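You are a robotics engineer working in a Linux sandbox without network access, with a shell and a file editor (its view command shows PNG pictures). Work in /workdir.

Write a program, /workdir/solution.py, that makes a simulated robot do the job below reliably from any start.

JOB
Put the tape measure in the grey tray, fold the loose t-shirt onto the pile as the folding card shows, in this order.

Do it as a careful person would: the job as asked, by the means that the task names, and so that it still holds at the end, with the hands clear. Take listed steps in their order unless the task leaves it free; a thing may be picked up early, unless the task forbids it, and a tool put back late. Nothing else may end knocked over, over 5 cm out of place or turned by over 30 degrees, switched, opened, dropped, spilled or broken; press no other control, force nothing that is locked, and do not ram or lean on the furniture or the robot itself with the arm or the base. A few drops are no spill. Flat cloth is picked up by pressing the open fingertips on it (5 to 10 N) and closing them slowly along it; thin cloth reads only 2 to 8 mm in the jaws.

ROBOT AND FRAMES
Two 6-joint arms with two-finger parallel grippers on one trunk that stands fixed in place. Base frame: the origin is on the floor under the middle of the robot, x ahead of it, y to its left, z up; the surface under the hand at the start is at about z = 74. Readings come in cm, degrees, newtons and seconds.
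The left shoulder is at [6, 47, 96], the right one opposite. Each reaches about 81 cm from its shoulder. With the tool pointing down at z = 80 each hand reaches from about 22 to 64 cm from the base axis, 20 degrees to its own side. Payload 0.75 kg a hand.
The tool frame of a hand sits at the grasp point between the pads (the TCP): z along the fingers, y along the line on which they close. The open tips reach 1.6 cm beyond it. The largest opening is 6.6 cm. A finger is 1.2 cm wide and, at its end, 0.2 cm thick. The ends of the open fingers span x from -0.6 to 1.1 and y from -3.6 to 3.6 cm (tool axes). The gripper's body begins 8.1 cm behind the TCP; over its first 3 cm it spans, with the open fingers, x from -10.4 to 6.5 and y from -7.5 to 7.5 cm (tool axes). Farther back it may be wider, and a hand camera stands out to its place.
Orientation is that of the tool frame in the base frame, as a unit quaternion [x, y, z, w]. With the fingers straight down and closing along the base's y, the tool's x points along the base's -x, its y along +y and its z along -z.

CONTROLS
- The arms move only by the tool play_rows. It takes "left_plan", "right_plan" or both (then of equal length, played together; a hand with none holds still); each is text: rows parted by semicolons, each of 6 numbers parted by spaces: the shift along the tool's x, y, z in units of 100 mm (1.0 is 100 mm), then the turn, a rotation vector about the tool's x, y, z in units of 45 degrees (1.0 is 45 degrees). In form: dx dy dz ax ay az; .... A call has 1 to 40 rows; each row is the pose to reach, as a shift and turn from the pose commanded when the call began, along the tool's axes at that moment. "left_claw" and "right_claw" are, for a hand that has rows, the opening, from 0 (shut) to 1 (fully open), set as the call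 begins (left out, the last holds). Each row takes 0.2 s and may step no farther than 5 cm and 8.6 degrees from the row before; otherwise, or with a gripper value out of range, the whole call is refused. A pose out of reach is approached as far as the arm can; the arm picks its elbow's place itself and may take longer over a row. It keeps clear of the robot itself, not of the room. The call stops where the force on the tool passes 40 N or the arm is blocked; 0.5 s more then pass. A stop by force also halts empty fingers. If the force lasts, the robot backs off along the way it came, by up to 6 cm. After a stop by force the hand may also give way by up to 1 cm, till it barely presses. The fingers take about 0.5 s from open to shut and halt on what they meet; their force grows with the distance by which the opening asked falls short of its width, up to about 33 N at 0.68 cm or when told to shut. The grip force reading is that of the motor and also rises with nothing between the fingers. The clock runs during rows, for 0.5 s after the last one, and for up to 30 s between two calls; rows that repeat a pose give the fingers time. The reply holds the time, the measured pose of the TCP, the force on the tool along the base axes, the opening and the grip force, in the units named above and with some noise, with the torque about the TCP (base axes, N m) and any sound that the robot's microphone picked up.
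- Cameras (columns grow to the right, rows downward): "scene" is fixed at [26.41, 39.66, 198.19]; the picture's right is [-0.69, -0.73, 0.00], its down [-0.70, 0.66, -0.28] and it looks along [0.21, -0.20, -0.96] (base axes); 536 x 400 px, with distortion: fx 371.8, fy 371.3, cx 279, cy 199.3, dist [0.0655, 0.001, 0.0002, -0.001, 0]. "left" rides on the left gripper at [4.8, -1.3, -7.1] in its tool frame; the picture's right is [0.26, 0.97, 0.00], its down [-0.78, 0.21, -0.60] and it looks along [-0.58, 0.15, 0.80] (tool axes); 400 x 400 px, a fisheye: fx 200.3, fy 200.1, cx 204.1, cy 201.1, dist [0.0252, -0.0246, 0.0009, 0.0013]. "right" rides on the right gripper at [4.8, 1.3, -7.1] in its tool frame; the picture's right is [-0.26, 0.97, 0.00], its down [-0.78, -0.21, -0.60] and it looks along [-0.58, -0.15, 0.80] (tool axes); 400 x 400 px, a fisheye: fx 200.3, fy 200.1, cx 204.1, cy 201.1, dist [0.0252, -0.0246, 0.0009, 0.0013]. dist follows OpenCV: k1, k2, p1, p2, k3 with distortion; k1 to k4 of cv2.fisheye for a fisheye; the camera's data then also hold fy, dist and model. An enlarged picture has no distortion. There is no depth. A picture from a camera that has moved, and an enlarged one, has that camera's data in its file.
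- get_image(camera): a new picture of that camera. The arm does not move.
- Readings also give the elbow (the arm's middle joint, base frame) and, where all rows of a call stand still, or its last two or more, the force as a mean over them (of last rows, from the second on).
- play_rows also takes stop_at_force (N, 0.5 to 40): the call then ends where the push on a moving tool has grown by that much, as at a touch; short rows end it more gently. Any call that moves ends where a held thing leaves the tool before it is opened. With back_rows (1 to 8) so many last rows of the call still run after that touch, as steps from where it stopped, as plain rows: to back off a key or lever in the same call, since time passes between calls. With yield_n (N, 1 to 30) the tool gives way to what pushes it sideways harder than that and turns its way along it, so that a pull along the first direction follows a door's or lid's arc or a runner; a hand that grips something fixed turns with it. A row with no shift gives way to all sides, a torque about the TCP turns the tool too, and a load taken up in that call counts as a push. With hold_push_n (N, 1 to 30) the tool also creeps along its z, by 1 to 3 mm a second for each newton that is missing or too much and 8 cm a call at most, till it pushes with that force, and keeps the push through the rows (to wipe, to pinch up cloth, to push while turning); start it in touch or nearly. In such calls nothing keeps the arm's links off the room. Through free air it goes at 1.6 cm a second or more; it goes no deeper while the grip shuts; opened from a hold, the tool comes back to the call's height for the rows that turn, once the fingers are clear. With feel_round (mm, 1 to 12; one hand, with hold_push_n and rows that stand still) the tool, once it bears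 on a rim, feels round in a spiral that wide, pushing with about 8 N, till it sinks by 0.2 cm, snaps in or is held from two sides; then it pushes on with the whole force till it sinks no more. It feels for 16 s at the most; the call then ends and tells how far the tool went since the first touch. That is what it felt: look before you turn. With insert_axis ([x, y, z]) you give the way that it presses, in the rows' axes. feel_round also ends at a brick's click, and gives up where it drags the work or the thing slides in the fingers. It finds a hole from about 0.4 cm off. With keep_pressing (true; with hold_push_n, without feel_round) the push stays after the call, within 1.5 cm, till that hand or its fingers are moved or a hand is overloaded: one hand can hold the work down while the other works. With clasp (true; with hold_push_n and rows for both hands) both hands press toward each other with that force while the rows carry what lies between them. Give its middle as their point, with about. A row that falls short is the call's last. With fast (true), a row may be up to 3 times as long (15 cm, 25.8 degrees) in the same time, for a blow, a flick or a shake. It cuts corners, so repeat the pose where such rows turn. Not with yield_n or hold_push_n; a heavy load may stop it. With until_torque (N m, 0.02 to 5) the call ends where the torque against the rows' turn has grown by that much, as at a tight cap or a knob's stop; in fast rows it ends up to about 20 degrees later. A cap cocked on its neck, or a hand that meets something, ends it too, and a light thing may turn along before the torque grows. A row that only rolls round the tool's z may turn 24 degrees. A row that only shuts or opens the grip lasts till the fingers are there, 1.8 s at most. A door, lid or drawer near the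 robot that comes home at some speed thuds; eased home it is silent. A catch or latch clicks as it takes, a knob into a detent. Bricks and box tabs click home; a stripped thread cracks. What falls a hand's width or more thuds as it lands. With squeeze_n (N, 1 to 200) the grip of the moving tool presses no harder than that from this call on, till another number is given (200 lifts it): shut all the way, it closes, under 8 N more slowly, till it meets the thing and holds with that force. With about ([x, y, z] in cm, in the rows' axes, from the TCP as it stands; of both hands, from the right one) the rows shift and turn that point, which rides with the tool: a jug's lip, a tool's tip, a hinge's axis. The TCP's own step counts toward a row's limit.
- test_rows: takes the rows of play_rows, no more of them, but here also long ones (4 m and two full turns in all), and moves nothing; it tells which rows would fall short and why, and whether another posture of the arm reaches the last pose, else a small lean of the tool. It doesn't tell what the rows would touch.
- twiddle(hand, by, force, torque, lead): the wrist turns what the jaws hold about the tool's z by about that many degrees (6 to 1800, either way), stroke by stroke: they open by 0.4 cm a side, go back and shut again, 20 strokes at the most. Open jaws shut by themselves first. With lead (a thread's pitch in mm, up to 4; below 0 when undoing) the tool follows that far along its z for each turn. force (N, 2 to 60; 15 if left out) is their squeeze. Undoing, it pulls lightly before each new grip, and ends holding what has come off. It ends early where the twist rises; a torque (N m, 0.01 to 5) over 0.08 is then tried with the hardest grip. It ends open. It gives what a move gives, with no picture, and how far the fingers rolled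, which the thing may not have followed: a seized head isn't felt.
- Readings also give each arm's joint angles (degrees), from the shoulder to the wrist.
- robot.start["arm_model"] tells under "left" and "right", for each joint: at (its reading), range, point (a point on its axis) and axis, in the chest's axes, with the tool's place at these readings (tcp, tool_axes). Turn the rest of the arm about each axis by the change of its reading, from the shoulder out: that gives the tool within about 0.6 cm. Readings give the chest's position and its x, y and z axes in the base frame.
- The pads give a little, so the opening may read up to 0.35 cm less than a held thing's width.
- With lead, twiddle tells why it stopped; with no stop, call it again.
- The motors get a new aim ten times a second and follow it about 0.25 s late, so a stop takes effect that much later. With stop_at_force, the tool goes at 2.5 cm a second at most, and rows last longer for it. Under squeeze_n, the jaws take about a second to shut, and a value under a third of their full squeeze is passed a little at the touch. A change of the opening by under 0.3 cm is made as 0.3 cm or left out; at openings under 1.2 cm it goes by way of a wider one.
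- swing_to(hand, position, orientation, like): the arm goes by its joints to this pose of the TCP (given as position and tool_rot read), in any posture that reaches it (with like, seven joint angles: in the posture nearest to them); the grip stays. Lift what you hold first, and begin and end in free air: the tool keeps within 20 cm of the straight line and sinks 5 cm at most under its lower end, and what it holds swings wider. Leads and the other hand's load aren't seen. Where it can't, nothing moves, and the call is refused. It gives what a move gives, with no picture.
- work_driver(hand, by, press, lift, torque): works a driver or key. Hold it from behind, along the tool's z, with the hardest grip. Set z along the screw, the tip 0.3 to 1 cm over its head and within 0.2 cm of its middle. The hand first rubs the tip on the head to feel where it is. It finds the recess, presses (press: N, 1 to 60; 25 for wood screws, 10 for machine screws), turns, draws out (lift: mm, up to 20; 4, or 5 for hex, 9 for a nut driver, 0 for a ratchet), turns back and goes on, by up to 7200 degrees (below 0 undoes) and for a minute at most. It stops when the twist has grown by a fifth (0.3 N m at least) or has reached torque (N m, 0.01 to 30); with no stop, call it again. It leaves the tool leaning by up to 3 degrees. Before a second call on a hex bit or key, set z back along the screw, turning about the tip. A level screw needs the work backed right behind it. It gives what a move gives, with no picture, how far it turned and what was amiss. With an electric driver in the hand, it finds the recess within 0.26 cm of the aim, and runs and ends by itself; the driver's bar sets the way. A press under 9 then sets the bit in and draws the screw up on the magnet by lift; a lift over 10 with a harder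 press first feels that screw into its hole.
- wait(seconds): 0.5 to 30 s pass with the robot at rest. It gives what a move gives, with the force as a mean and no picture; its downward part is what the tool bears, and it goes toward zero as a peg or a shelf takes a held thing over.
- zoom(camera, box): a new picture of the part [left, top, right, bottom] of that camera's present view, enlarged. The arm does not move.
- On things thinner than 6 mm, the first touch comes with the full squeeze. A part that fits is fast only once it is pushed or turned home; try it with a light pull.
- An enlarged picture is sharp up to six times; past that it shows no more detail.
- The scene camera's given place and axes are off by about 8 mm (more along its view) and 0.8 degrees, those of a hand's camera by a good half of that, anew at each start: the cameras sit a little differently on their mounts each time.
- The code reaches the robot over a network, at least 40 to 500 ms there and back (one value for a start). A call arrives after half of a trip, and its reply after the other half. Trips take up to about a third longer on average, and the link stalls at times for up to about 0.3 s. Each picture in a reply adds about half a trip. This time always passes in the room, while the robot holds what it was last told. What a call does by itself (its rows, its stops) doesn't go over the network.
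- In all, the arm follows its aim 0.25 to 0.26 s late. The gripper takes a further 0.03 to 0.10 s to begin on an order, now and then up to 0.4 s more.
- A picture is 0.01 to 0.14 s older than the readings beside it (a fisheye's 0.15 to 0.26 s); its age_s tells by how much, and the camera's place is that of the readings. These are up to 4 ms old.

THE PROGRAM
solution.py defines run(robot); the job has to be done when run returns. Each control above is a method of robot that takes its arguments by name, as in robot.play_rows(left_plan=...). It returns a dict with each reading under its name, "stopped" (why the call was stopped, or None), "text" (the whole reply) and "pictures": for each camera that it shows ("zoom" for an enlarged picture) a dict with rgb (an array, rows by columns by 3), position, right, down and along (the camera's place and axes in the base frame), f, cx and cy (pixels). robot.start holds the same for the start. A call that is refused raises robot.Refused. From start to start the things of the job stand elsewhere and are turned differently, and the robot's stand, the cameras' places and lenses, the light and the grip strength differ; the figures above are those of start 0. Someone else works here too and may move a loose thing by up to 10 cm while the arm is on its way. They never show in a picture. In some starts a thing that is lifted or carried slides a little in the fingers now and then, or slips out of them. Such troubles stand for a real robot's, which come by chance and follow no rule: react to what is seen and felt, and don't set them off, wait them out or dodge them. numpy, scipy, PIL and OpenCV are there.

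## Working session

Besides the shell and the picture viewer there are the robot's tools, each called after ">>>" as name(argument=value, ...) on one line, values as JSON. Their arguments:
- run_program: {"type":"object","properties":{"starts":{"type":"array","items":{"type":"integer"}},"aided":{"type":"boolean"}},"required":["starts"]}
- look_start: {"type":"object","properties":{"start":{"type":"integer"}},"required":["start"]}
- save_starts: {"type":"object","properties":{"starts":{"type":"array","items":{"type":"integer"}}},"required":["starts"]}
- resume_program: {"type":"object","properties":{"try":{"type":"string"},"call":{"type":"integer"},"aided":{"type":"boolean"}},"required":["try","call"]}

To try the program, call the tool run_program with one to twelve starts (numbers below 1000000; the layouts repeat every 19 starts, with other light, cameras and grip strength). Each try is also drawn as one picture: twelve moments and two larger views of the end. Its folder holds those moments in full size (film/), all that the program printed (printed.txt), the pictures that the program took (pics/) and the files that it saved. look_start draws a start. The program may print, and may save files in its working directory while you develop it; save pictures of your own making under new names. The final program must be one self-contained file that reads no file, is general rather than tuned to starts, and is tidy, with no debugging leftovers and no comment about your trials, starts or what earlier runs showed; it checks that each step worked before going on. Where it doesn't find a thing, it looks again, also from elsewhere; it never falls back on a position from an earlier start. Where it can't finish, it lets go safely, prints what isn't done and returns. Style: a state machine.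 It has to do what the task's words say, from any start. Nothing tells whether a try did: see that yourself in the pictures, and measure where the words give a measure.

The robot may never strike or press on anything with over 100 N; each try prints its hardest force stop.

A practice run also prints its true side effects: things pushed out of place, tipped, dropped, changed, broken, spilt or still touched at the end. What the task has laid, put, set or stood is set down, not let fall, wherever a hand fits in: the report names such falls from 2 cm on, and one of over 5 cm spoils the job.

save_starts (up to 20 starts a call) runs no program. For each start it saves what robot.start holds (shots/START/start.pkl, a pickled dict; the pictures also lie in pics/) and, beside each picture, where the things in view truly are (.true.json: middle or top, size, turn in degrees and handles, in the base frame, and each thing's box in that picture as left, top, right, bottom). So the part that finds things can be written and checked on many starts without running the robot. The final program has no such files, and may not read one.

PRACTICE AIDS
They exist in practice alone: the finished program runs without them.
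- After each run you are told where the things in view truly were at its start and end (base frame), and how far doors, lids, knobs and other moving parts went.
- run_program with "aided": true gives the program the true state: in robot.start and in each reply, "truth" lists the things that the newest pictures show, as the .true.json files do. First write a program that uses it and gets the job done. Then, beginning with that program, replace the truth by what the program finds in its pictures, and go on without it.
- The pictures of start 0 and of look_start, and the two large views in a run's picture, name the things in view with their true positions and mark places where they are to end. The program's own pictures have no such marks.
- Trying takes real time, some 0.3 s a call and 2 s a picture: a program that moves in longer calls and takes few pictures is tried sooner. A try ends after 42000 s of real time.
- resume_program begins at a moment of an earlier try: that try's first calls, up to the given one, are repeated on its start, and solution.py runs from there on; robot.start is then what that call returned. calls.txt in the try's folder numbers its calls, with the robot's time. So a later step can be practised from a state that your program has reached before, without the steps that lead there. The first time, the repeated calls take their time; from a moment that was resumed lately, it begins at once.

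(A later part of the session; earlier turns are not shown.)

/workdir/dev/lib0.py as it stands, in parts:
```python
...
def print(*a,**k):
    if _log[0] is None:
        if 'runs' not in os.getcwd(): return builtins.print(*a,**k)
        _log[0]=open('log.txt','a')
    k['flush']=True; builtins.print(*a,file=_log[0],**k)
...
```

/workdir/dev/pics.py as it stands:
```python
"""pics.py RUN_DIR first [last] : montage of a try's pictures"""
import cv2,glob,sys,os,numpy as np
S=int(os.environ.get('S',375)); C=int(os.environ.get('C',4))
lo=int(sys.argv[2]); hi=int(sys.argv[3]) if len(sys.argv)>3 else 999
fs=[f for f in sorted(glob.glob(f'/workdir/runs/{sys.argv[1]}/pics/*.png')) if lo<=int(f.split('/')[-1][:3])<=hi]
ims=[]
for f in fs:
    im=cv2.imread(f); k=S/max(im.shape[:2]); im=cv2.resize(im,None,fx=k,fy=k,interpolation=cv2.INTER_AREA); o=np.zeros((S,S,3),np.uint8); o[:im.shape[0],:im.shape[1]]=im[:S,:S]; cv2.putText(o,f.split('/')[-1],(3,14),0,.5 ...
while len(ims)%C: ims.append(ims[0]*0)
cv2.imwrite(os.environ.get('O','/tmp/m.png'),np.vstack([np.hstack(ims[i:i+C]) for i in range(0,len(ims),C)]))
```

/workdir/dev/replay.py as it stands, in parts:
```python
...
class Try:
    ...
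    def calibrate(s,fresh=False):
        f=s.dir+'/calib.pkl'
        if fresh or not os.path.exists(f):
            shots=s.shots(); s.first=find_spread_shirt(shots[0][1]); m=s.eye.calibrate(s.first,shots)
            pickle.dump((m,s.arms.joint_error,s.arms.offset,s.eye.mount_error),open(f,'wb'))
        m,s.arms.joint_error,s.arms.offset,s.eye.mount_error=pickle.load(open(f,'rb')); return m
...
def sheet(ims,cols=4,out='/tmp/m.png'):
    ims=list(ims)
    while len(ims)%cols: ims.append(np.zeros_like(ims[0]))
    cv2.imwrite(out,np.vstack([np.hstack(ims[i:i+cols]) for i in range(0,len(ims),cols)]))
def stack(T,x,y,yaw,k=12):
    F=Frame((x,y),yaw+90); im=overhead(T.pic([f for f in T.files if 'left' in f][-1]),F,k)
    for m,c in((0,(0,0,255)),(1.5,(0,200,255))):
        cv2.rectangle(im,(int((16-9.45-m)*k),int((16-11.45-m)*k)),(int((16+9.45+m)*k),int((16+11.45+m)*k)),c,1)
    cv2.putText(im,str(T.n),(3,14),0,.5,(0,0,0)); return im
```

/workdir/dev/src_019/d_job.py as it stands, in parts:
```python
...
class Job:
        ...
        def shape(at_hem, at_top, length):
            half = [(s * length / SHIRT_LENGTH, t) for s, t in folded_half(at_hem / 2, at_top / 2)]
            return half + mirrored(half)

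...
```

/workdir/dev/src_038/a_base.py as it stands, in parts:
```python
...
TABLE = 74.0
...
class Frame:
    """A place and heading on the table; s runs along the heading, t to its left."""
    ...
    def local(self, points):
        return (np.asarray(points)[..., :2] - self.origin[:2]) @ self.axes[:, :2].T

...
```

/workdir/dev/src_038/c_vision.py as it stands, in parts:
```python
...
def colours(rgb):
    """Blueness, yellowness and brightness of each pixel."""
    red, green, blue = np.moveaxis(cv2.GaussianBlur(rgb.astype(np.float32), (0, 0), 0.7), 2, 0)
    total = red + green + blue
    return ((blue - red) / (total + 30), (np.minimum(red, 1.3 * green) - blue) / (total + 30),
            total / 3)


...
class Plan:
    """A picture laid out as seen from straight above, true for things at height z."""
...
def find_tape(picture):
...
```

>>> run_program(starts=[103,104,105,106,107,108,109,110,111,112,113,114])

```text
start 103: the program ran to its end; ended at 294 s after 150 calls; force stops 1, the hardest at 40 N; side effects: none; picture: runs/038_start103/film.png
truly, at the start (base frame, cm): tape measure middle [37.8, -13.8, 74.9], turned -42.0 degrees; works tray top [38.1, -28.0, 74.4], turned -111.0 degrees; blue t-shirt middle [49.1, 9.0, 74.2], its own corners (two of the hem, then the upper outer ends) [[24.3, 23.2, 74.2], [27.8, -9.9, 74.2], [63.2, -14.9, 74.3], [57.9, 35.3, 74.3]], the middle of its top edge [69.3, 11.2, 74.2], 100% lying open; grey tray middle [38.1, -28.0, 75.0], turned -111.0 degrees; folded blue t-shirt middle [40.0, 47.1, 77.1], turned -92.0 degrees; folded blue t-shirt middle [39.9, 47.2, 75.0], turned -95.0 degrees
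truly, at the end (base frame, cm): tape measure middle [38.1, -28.5, 75.3], turned 24.0 degrees; works tray top [38.0, -28.1, 74.4], turned -111.0 degrees; blue t-shirt middle [40.1, 46.0, 79.6], its own corners (two of the hem, then the upper outer ends) [[49.1, 49.4, 79.2], [49.0, 39.4, 78.8], [43.3, 52.1, 79.4], [45.1, 39.5, 81.2]], the middle of its top edge [51.5, 45.2, 78.3], 26% lying open; folded blue t-shirt middle [41.8, 45.9, 77.1], turned -90.0 degrees; folded blue t-shirt middle [41.7, 45.6, 75.0], turned -91.0 degrees; grey tray middle [38.0, -28.1, 75.0], turned -111.0 degrees
Done.

start 104: the program ran to its end; ended at 286 s after 149 calls; force stops 0; side effects: none; picture: runs/038_start104/film.png
truly, at the start (base frame, cm): tape measure middle [38.1, -13.7, 74.9], turned -45.0 degrees; works tray top [36.2, -27.4, 74.4], turned -67.0 degrees; blue t-shirt middle [49.1, 9.0, 74.2], its own corners (two of the hem, then the upper outer ends) [[24.3, 23.2, 74.2], [27.8, -9.9, 74.2], [63.2, -14.9, 74.3], [57.9, 35.3, 74.3]], the middle of its top edge [69.3, 11.2, 74.2], 100% lying open; grey tray middle [36.2, -27.4, 75.0], turned -67.0 degrees; folded blue t-shirt middle [41.4, 46.1, 77.1], turned -89.0 degrees; folded blue t-shirt middle [41.2, 46.4, 75.0], turned -91.0 degrees
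truly, at the end (base frame, cm): tape measure middle [36.2, -27.4, 75.3], turned -106.0 degrees; works tray top [36.2, -27.4, 74.4], turned -67.0 degrees; blue t-shirt middle [40.3, 44.3, 80.1], its own corners (two of the hem, then the upper outer ends) [[47.8, 46.8, 78.6], [49.2, 40.7, 78.7], [42.2, 48.7, 79.5], [45.5, 38.2, 80.5]], the middle of its top edge [52.3, 43.9, 78.3], 24% lying open; folded blue t-shirt middle [42.4, 45.2, 77.1], turned -86.0 degrees; folded blue t-shirt middle [42.6, 45.4, 75.0], turned -88.0 degrees
Done.

start 105: the program ran to its end; ended at 271 s after 170 calls; force stops 0; side effects: none; picture: runs/038_start105/film.png
truly, at the start (base frame, cm): tape measure middle [37.9, -15.7, 74.9], turned -52.0 degrees; works tray top [39.1, -27.3, 74.4], turned -106.0 degrees; blue t-shirt middle [49.1, 9.0, 74.2], its own corners (two of the hem, then the upper outer ends) [[24.3, 23.2, 74.2], [27.8, -9.9, 74.2], [63.2, -14.9, 74.3], [57.9, 35.3, 74.3]], the middle of its top edge [69.3, 11.2, 74.2], 100% lying open; grey tray middle [39.1, -27.3, 75.0], turned -106.0 degrees
truly, at the end (base frame, cm): tape measure middle [38.8, -27.6, 75.3], turned 15.0 degrees; works tray top [39.1, -27.3, 74.4], turned -106.0 degrees; blue t-shirt middle [40.7, 46.1, 79.5], its own corners (two of the hem, then the upper outer ends) [[52.7, 48.8, 78.7], [47.3, 35.3, 78.8], [47.2, 48.6, 79.0], [45.4, 40.1, 79.6]], the middle of its top edge [51.0, 42.7, 78.3], 28% lying open; folded blue t-shirt middle [42.1, 45.4, 77.1], turned -103.0 degrees; folded blue t-shirt middle [42.1, 44.5, 75.0], turned -103.0 degrees; grey tray middle [39.1, -27.3, 75.0], turned -106.0 degrees
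Done.

start 106: the program ran to its end; ended at 258 s after 167 calls; force stops 0; side effects: none; picture: runs/038_start106/film.png
truly, at the start (base frame, cm): tape measure middle [32.3, -16.9, 74.9], turned -70.0 degrees; works tray top [33.7, -28.7, 74.4], turned -78.0 degrees; blue t-shirt middle [49.1, 9.0, 74.2], its own corners (two of the hem, then the upper outer ends) [[24.3, 23.2, 74.2], [27.8, -9.9, 74.2], [63.2, -14.9, 74.3], [57.9, 35.3, 74.3]], the middle of its top edge [69.3, 11.2, 74.2], 100% lying open; grey tray middle [33.7, -28.7, 75.0], turned -78.0 degrees
truly, at the end (base frame, cm): tape measure middle [33.5, -28.6, 75.3], turned -156.0 degrees; works tray top [33.7, -28.7, 74.4], turned -78.0 degrees; blue t-shirt middle [39.7, 48.1, 79.8], its own corners (two of the hem, then the upper outer ends) [[48.6, 51.8, 79.1], [49.7, 44.8, 79.0], [42.5, 53.7, 80.6], [45.0, 41.9, 80.7]], the middle of its top edge [51.1, 48.2, 78.5], 24% lying open; folded blue t-shirt middle [42.3, 48.7, 77.1], turned -82.0 degrees; folded blue t-shirt middle [42.2, 49.2, 75.0], turned -83.0 degrees; grey tray middle [33.7, -28.7, 75.0], turned -78.0 degrees
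Done.

start 107: the program ran to its end; ended at 279 s after 149 calls; force stops 0; side effects: none; picture: runs/038_start107/film.png
truly, at the start (base frame, cm): tape measure middle [34.1, -13.6, 74.9], turned -41.0 degrees; works tray top [44.4, -25.5, 74.4], turned -70.0 degrees; blue t-shirt middle [49.1, 9.1, 74.2], its own corners (two of the hem, then the upper outer ends) [[24.3, 23.2, 74.2], [27.8, -9.9, 74.2], [63.2, -14.8, 74.3], [57.9, 35.4, 74.3]], the middle of its top edge [69.3, 11.2, 74.2], 100% lying open; grey tray middle [44.4, -25.5, 75.0], turned -70.0 degrees
truly, at the end (base frame, cm): tape measure middle [44.7, -25.4, 75.3], turned 28.0 degrees; blue t-shirt middle [43.0, 47.5, 79.7], its own corners (two of the hem, then the upper outer ends) [[52.2, 47.7, 78.6], [48.1, 39.7, 78.7], [49.5, 49.6, 79.5], [46.7, 40.5, 80.7]], the middle of its top edge [55.2, 46.7, 78.3], 28% lying open; folded blue t-shirt middle [44.8, 47.5, 77.1], turned -104.0 degrees; folded blue t-shirt middle [44.6, 46.7, 75.0], turned -104.0 degrees; grey tray middle [44.4, -25.5, 75.0], turned -70.0 degrees
Done.

start 108: the program ran to its end; ended at 252 s after 149 calls; force stops 0; side effects: none; picture: runs/038_start108/film.png
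truly, at the start (base frame, cm): tape measure middle [28.7, -18.5, 74.9], turned -78.0 degrees; works tray top [48.2, -28.9, 74.4], turned -59.0 degrees; blue t-shirt middle [49.1, 9.0, 74.2], its own corners (two of the hem, then the upper outer ends) [[24.3, 23.2, 74.2], [27.8, -9.9, 74.2], [63.2, -14.9, 74.3], [57.9, 35.3, 74.3]], the middle of its top edge [69.3, 11.2, 74.2], 100% lying open; grey tray middle [48.2, -28.9, 75.0], turned -59.0 degrees
truly, at the end (base frame, cm): tape measure middle [48.5, -29.0, 75.3], turned -18.0 degrees; works tray top [48.2, -28.9, 74.4], turned -59.0 degrees; blue t-shirt middle [41.8, 47.8, 79.6], its own corners (two of the hem, then the upper outer ends) [[49.8, 51.1, 78.8], [50.9, 43.7, 78.7], [45.0, 53.9, 80.3], [49.1, 42.3, 80.5]], the middle of its top edge [53.4, 48.6, 78.3], 26% lying open; folded blue t-shirt middle [43.8, 47.6, 77.1], turned -84.0 degrees; folded blue t-shirt middle [43.9, 48.0, 75.0], turned -85.0 degrees
Done.

start 109: the program ran to its end; ended at 265 s after 157 calls; force stops 0; side effects: none; picture: runs/038_start109/film.png
truly, at the start (base frame, cm): tape measure middle [30.6, -15.7, 74.9], turned -79.0 degrees; works tray top [43.6, -26.7, 74.4], turned -72.0 degrees; blue t-shirt middle [49.1, 9.0, 74.2], its own corners (two of the hem, then the upper outer ends) [[24.3, 23.2, 74.2], [27.8, -9.9, 74.2], [63.2, -14.9, 74.3], [57.9, 35.3, 74.3]], the middle of its top edge [69.3, 11.2, 74.2], 100% lying open; grey tray middle [43.6, -26.7, 75.0], turned -72.0 degrees
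truly, at the end (base frame, cm): tape measure middle [44.1, -26.4, 75.3], turned -21.0 degrees; works tray top [43.6, -26.7, 74.4], turned -72.0 degrees; blue t-shirt middle [37.0, 48.5, 79.8], its own corners (two of the hem, then the upper outer ends) [[47.0, 51.0, 79.5], [41.6, 39.5, 78.6], [43.9, 49.2, 78.8], [40.3, 42.3, 82.1]], the middle of its top edge [47.3, 46.2, 78.3], 25% lying open; folded blue t-shirt middle [39.3, 47.9, 77.1], turned -101.0 degrees; folded blue t-shirt middle [39.6, 46.8, 75.0], turned -99.0 degrees; grey tray middle [43.6, -26.7, 75.0], turned -72.0 degrees
Done.

start 110: the program ran to its end; ended at 228 s after 149 calls; force stops 0; side effects: none; picture: runs/038_start110/film.png
truly, at the start (base frame, cm): tape measure middle [29.8, -14.2, 74.9], turned -65.0 degrees; works tray top [42.2, -30.0, 74.4], turned -126.0 degrees; blue t-shirt middle [49.1, 9.1, 74.2], its own corners (two of the hem, then the upper outer ends) [[24.3, 23.2, 74.2], [27.8, -9.9, 74.2], [63.2, -14.8, 74.3], [57.9, 35.4, 74.3]], the middle of its top edge [69.3, 11.2, 74.2], 100% lying open; grey tray middle [42.2, -30.0, 75.0], turned -126.0 degrees
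truly, at the end (base frame, cm): tape measure middle [42.5, -30.0, 75.3], turned -49.0 degrees; works tray top [42.2, -30.0, 74.4], turned -126.0 degrees; blue t-shirt middle [47.3, 46.9, 79.6], its own corners (two of the hem, then the upper outer ends) [[56.2, 50.2, 80.1], [58.1, 42.4, 78.8], [48.8, 54.6, 79.4], [52.5, 41.3, 80.4]], the middle of its top edge [58.2, 48.6, 78.4], 25% lying open; grey tray middle [42.2, -30.0, 75.0], turned -126.0 degrees
Done.

start 111: the program ran to its end; ended at 275 s after 149 calls; force stops 0; side effects: none; picture: runs/038_start111/film.png
truly, at the start (base frame, cm): tape measure middle [34.4, -14.0, 74.9], turned -44.0 degrees; works tray top [33.7, -26.7, 74.4], turned -79.0 degrees; blue t-shirt middle [49.1, 9.0, 74.2], its own corners (two of the hem, then the upper outer ends) [[24.3, 23.2, 74.2], [27.8, -9.9, 74.2], [63.2, -14.9, 74.3], [57.9, 35.3, 74.3]], the middle of its top edge [69.3, 11.2, 74.2], 100% lying open; grey tray middle [33.7, -26.7, 75.0], turned -79.0 degrees
truly, at the end (base frame, cm): tape measure middle [33.1, -26.7, 75.3], turned -121.0 degrees; works tray top [33.7, -26.7, 74.4], turned -79.0 degrees; blue t-shirt middle [43.5, 48.3, 79.7], its own corners (two of the hem, then the upper outer ends) [[51.1, 54.1, 79.7], [54.3, 44.1, 78.7], [46.7, 53.2, 80.0], [49.7, 43.9, 81.8]], the middle of its top edge [54.2, 51.2, 78.3], 26% lying open; folded blue t-shirt middle [45.8, 49.1, 77.1], turned -71.0 degrees
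Done.

start 112: the program ran to its end; ended at 224 s after 149 calls; force stops 0; side effects: none; picture: runs/038_start112/film.png
truly, at the start (base frame, cm): tape measure middle [31.1, -20.7, 74.9], turned -89.0 degrees; works tray top [42.4, -27.5, 74.4], turned -63.0 degrees; blue t-shirt middle [49.1, 9.1, 74.2], its own corners (two of the hem, then the upper outer ends) [[24.3, 23.2, 74.2], [27.8, -9.9, 74.2], [63.2, -14.8, 74.3], [57.9, 35.4, 74.3]], the middle of its top edge [69.3, 11.2, 74.2], 100% lying open; grey tray middle [42.4, -27.5, 75.0], turned -63.0 degrees
truly, at the end (base frame, cm): tape measure middle [42.6, -27.6, 75.3], turned -32.0 degrees; works tray top [42.4, -27.5, 74.4], turned -63.0 degrees; blue t-shirt middle [38.0, 47.8, 79.6], its own corners (two of the hem, then the upper outer ends) [[47.2, 52.3, 79.0], [47.5, 43.7, 78.7], [42.4, 52.9, 79.4], [43.4, 42.6, 81.1]], the middle of its top edge [48.9, 49.4, 78.3], 26% lying open; folded blue t-shirt middle [39.9, 48.0, 77.1], turned -83.0 degrees; folded blue t-shirt middle [40.0, 48.4, 75.0], turned -84.0 degrees; grey tray middle [42.4, -27.5, 75.0], turned -63.0 degrees
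Done.

start 113: the program ran to its end; ended at 240 s after 150 calls; force stops 1, the hardest at 40 N; side effects: none; picture: runs/038_start113/film.png
truly, at the start (base frame, cm): tape measure middle [31.7, -23.6, 74.9], turned -62.0 degrees; works tray top [48.2, -25.2, 74.4], turned -83.0 degrees; blue t-shirt middle [49.1, 9.0, 74.2], its own corners (two of the hem, then the upper outer ends) [[24.3, 23.2, 74.2], [27.8, -9.9, 74.2], [63.2, -14.9, 74.3], [57.9, 35.3, 74.3]], the middle of its top edge [69.3, 11.2, 74.2], 100% lying open; grey tray middle [48.2, -25.2, 75.0], turned -83.0 degrees
truly, at the end (base frame, cm): tape measure middle [48.4, -25.2, 75.3], turned -50.0 degrees; works tray top [48.2, -25.2, 74.4], turned -83.0 degrees; blue t-shirt middle [45.9, 47.1, 79.8], its own corners (two of the hem, then the upper outer ends) [[55.2, 51.7, 78.8], [54.6, 42.8, 78.9], [50.3, 52.6, 80.1], [51.3, 41.4, 81.4]], the middle of its top edge [57.3, 47.1, 78.3], 26% lying open; folded blue t-shirt middle [47.5, 47.1, 77.1], turned -89.0 degrees; folded blue t-shirt middle [47.4, 46.9, 75.0], turned -88.0 degrees; grey tray middle [48.2, -25.2, 75.0], turned -83.0 degrees
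Done.

start 114: the program ran to its end; ended at 114 s after 80 calls; force stops 0; side effects: none; picture: runs/038_start114/film.png
truly, at the start (base frame, cm): tape measure middle [29.2, -17.6, 74.9], turned -51.0 degrees; works tray top [40.9, -30.4, 74.4], turned -58.0 degrees; blue t-shirt middle [49.1, 9.0, 74.2], its own corners (two of the hem, then the upper outer ends) [[24.3, 23.2, 74.2], [27.8, -9.9, 74.2], [63.2, -14.9, 74.3], [57.9, 35.3, 74.3]], the middle of its top edge [69.3, 11.2, 74.2], 100% lying open; grey tray middle [40.9, -30.4, 75.0], turned -58.0 degrees
truly, at the end (base frame, cm): tape measure middle [29.2, -17.6, 74.9], turned -51.0 degrees; works tray top [40.9, -30.4, 74.4], turned -58.0 degrees; blue t-shirt middle [49.1, 9.0, 74.2], its own corners (two of the hem, then the upper outer ends) [[24.3, 23.2, 74.2], [27.8, -9.9, 74.2], [63.2, -14.9, 74.3], [57.9, 35.3, 74.3]], the middle of its top edge [69.3, 11.2, 74.2], 100% lying open; grey tray middle [40.9, -30.4, 75.0], turned -58.0 degrees; folded blue t-shirt middle [41.7, 47.0, 77.1], turned -89.0 degrees; folded blue t-shirt middle [41.6, 47.4, 75.0], turned -91.0 degrees
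Stopped in take_tape: it keeps failing
Not done: the tape measure is not in the tray; the t-shirt does not lie neatly folded on the pile
```

>>> save_starts(starts=[103,104,105,106,107,108,109,110,111,112,113,114])

```text
shots/103: start.pkl, pics/000_scene.true.json, pics/000_right.true.json, pics/000_left.true.json
shots/104: start.pkl, pics/000_scene.true.json, pics/000_right.true.json, pics/000_left.true.json
shots/105: start.pkl, pics/000_scene.true.json, pics/000_right.true.json, pics/000_left.true.json
shots/106: start.pkl, pics/000_scene.true.json, pics/000_right.true.json, pics/000_left.true.json
shots/107: start.pkl, pics/000_scene.true.json, pics/000_right.true.json, pics/000_left.true.json
shots/108: start.pkl, pics/000_scene.true.json, pics/000_right.true.json, pics/000_left.true.json
shots/109: start.pkl, pics/000_scene.true.json, pics/000_right.true.json, pics/000_left.true.json
shots/110: start.pkl, pics/000_scene.true.json, pics/000_right.true.json, pics/000_left.true.json
shots/111: start.pkl, pics/000_scene.true.json, pics/000_right.true.json, pics/000_left.true.json
shots/112: start.pkl, pics/000_scene.true.json, pics/000_right.true.json, pics/000_left.true.json
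shots/113: start.pkl, pics/000_scene.true.json, pics/000_right.true.json, pics/000_left.true.json
shots/114: start.pkl, pics/000_scene.true.json, pics/000_right.true.json, pics/000_left.true.json
```

```bash
cd /workdir; cat > /tmp/st.py <<'E'
exec(open('/workdir/dev/replay.py').read())
P={103:(41.8,45.9,-90,51.5,45.2),104:(42.4,45.2,-86,52.3,43.9),105:(42.1,45.4,-103,51,42.7),106:(42.3,48.7,-82,51.1,48.2),107:(44.8,47.5,-104,55.2,46.7),108:(43.8,47.6,-84,53.4,48.6),109:(39.3,47.9,-101,47.3,46.2),110:(49.2,47.2,-82,58.2,48.6),111:(45.8,49.1,-71,54.2,51.2),112:(39.9,48,-83,48.9,49.4),113:(47.5,47.1,-89,57.3,47.1)}
ims=[]
for n,p in P.items():
    T=Try('038',n); ok=T.calibrate(); ims.append(stack(T,*p[:3])); print(n,ok,'neck',Frame(p[:2],p[2]+90).local(p[3:]))
sheet(ims,4)
E
python3 /tmp/st.py 2>&1 | grep -v Warn; O=/tmp/m2.png S=300 C=6 python3 dev/pics.py 038_start114 1
```

```text
103 True neck [ 9.7 -0.7]
104 True neck [ 9.79 -1.99]
105 True neck [ 9.28 -0.63]
106 True neck [ 8.64 -1.72]
107 True neck [10.28  1.74]
108 True neck [ 9.65 -0.01]
109 True neck [ 8.18 -0.14]
110 True neck [9.11 0.13]
111 True neck [ 8.63 -0.75]
112 True neck [9.1  0.29]
113 True neck [ 9.8  -0.17]
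```

View /tmp/m.png

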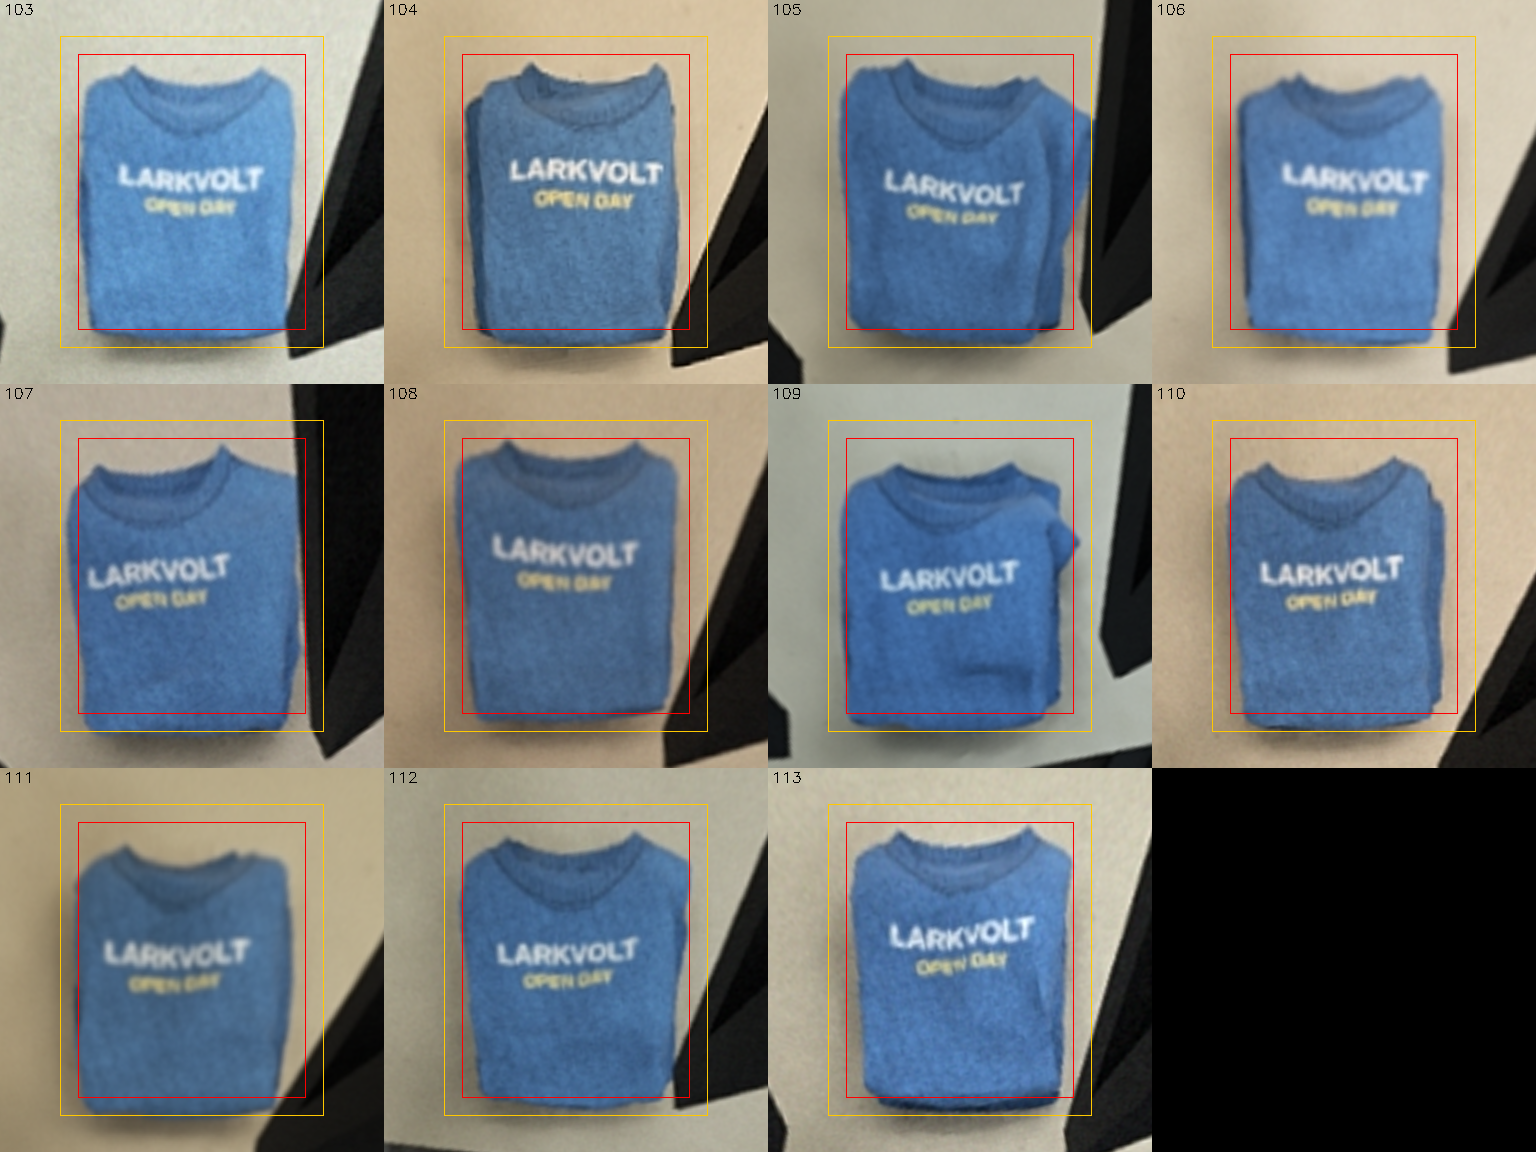

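View /tmp/m2.png

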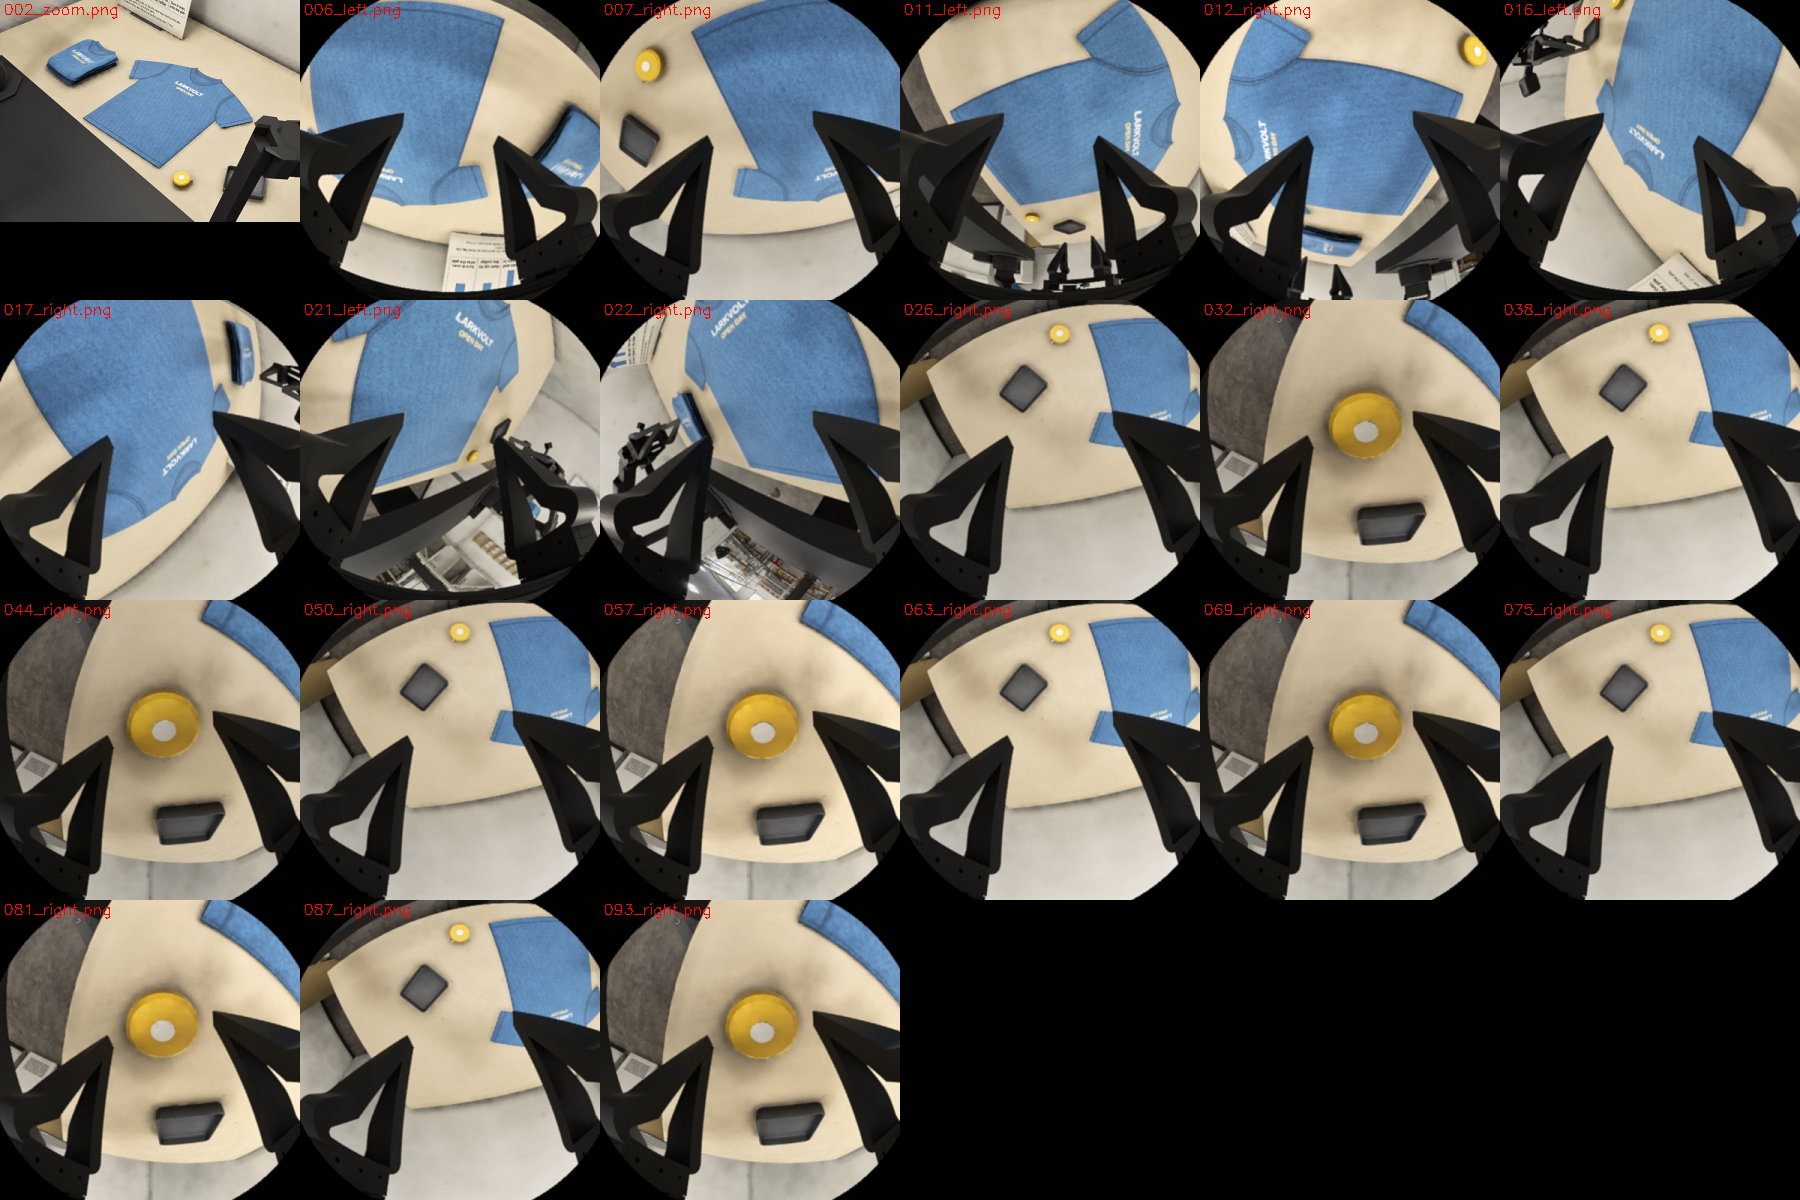

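```bash
cd /workdir; ls -l --time-style=full-iso runs/038_start1*/film.png | awk '{print $7,$9}'; cat > /tmp/tp.py <<'E'
exec(open('/workdir/dev/replay.py').read())
ims=[]
for run,ns in (('038',range(103,115)),('026',[91,92,93,94,95,96,97,98,100,101,102])):
  for n in ns:
    T=Try(run,n); T.calibrate(); fs=[f for f in T.files[9:] if 'right' in f][:3]; out=[n]
    for f in fs:
        pic=T.pic(f); plan=Plan(pic,TABLE+.9); b,y,l=colours(plan.rgb); ok=~plan.hidden&~plan.cloth&~plan.grey
        p=find_tape(pic); ys=y[ok&(y<.3)]
        out.append(f'| {None if p is None else np.round(p[:2],1)} tab {np.percentile(ys,[50,97])} top {np.percentile(y[y>.2],[30,80]) if (y>.2).any() else 0}')
    print(*out[:3])
E
python3 /tmp/tp.py 2>&1 | grep -v Warn
```

```text
00:00:00.000000000 runs/038_start103/film.png
00:00:00.000000000 runs/038_start104/film.png
00:00:00.000000000 runs/038_start105/film.png
00:00:00.000000000 runs/038_start106/film.png
00:00:00.000000000 runs/038_start107/film.png
00:00:00.000000000 runs/038_start108/film.png
00:00:00.000000000 runs/038_start109/film.png
00:00:00.000000000 runs/038_start110/film.png
00:00:00.000000000 runs/038_start111/film.png
00:00:00.000000000 runs/038_start112/film.png
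00:00:00.000000000 runs/038_start113/film.png
00:00:00.000000000 runs/038_start114/film.png
103 | None tab [0.05 0.07] top [0.21 0.22] | [ 38.  -13.6] tab [0.04 0.06] top [0.23 0.29]
104 | [ 37.7 -13.2] tab [0.06 0.08] top [0.21 0.23] | [ 38.2 -13.4] tab [0.05 0.07] top [0.24 0.3 ]
105 | [ 37.8 -15.8] tab [0.07 0.09] top [0.22 0.25] | [ 37.9 -16. ] tab [0.06 0.08] top [0.24 0.29]
106 | [ 32.2 -16.6] tab [0.04 0.06] top [0.21 0.23] | [ 32.3 -16.7] tab [0.03 0.06] top [0.25 0.31]
107 | [ 34.1 -12.5] tab [0.03 0.04] top [0.21 0.23] | [ 34.2 -12.9] tab [0.02 0.04] top [0.28 0.32]
108 | [ 29.2 -18.8] tab [0.08 0.1 ] top [0.24 0.26] | [ 29.5 -18.9] tab [0.08 0.11] top [0.3  0.35]
109 | [ 30.6 -15.1] tab [0.05 0.06] top [0.23 0.25] | [ 30.5 -15.6] tab [0.05 0.06] top [0.28 0.33]
110 | [ 29.4 -13.6] tab [0.04 0.06] top [0.23 0.24] | [ 29.2 -13.6] tab [0.03 0.05] top [0.29 0.31]
111 | [ 33.8 -13.3] tab [0.1  0.11] top [0.25 0.27] | [ 34.8 -13.6] tab [0.08 0.11] top [0.26 0.33]
112 | [ 31.3 -20.5] tab [0.06 0.08] top [0.23 0.25] | [ 31.1 -20.9] tab [0.06 0.08] top [0.31 0.34]
113 | [ 31.8 -23.8] tab [0.05 0.06] top [0.23 0.25] | [ 32. -24.] tab [0.04 0.06] top [0.28 0.33]
114 | [ 29.9 -17.9] tab [0.08 0.1 ] top [0.23 0.25] | [ 20.7 -48.8] tab [0.07 0.11] top [0.32 0.35]
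91 | [ 29.5 -13.9] tab [0.05 0.07] top [0.21 0.23] | [ 29.4 -13.8] tab [0.04 0.06] top [0.29 0.33]
92 | [ 34.1 -13.2] tab [0.04 0.06] top [0.22 0.23] | [ 34.4 -13.4] tab [0.03 0.05] top [0.23 0.29]
93 | [ 31.3 -21. ] tab [0.06 0.09] top [0.22 0.23] | [ 31.2 -21.2] tab [0.02 0.11] top [0.31 0.35]
94 | [ 32.1 -23.2] tab [0.08 0.09] top [0.26 0.28] | [ 32.4 -23.8] tab [0.07 0.09] top [0.31 0.35]
95 | [ 29.6 -17.5] tab [0.07 0.08] top [0.23 0.25] | [ 29.9 -17.9] tab [0.07 0.08] top [0.31 0.34]
96 | [ 36. -22.] tab [0.07 0.08] top [0.25 0.28] | [ 36.2 -22.4] tab [0.07 0.08] top [0.31 0.34]
97 | [ 35.3 -24.9] tab [0.08 0.09] top [0.26 0.28] | [ 35.6 -25.3] tab [0.08 0.09] top [0.31 0.35]
98 | [ 30.6 -22.1] tab [0.05 0.07] top [0.21 0.23] | [ 38.8 -25.8] tab [0.04 0.07] top [0.28 0.31]
100 | [ 38.2 -13.2] tab [0.08 0.1 ] top [0.23 0.25] | [ 38.3 -13.3] tab [0.06 0.09] top [0.31 0.34]
101 | [ 33.2 -13.4] tab [0.04 0.05] top [0.22 0.23] | [ 33.2 -13.4] tab [0.03 0.05] top [0.27 0.29]
102 | [ 34.4 -14. ] tab [0.09 0.11] top [0.25 0.28] | [ 34.3 -13.8] tab [0.08 0.1 ] top [0.26 0.31]
```

```bash
cd /workdir; cat > /tmp/r2.py <<'E'
exec(open('/workdir/dev/replay.py').read())
ims=[]
for n in (105,109):
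    T=Try('038',n); T.calibrate(); Z=[i for i,f in enumerate(T.files) if 'zoom' in f]; print(n,T.files[Z[1]:])
    fs=[T.files[i] for i in Z[2:]][:1]+[T.files[i] for i in Z[3:]][:1]+[T.files[Z[-1]]]+[f for f in T.files[Z[-1]:] if 'right' in f][:6]
    for f in (fs+fs[-1:]*9)[:10]:
        im=cv2.imread(f'{T.dir}/pics/{f}.png'); k=360/max(im.shape[:2]); im=cv2.resize(im,None,fx=k,fy=k,interpolation=cv2.INTER_AREA); o=np.zeros((270,360,3),np.uint8); o[:min(270,im.shape[0]),:im.shape[1]]=im[:270,:360]; cv2.putText(o,f'{n} {f}',(3,14),0,.5,(0,0,255)); ims.append(o)
sheet(ims,5)
T=Try('038',114); T.calibrate(); ims=[]
for f in ('026_right','032_right'):
    p=Plan(T.pic(f),TABLE+.9); im=p.rgb[:,:,::-1].copy(); im[p.yellow]=(0,0,255); im[(22-14)*4]=(0,255,0); ims.append(im[:, :300])
sheet(ims,2,'/tmp/m2.png')
E
python3 /tmp/r2.py 2>&1 | grep -v Warn
```

```text
105 ['047_zoom', '066_right', '075_zoom', '089_zoom', '099_zoom', '114_zoom', '124_zoom', '127_left', '137_left', '140_zoom', '152_left', '153_right', '157_left', '158_right', '161_left', '162_right', '168_left', '169_right', '172_left', '173_right', '176_left', '177_right', '185_left', '188_left', '197_left', '200_right']
109 ['047_zoom', '057_right', '066_zoom', '080_zoom', '090_zoom', '106_zoom', '116_zoom', '119_left', '129_left', '132_zoom', '144_left', '145_right', '149_left', '150_right', '153_left', '154_right', '162_left', '165_left', '175_left', '184_left', '187_right']
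```

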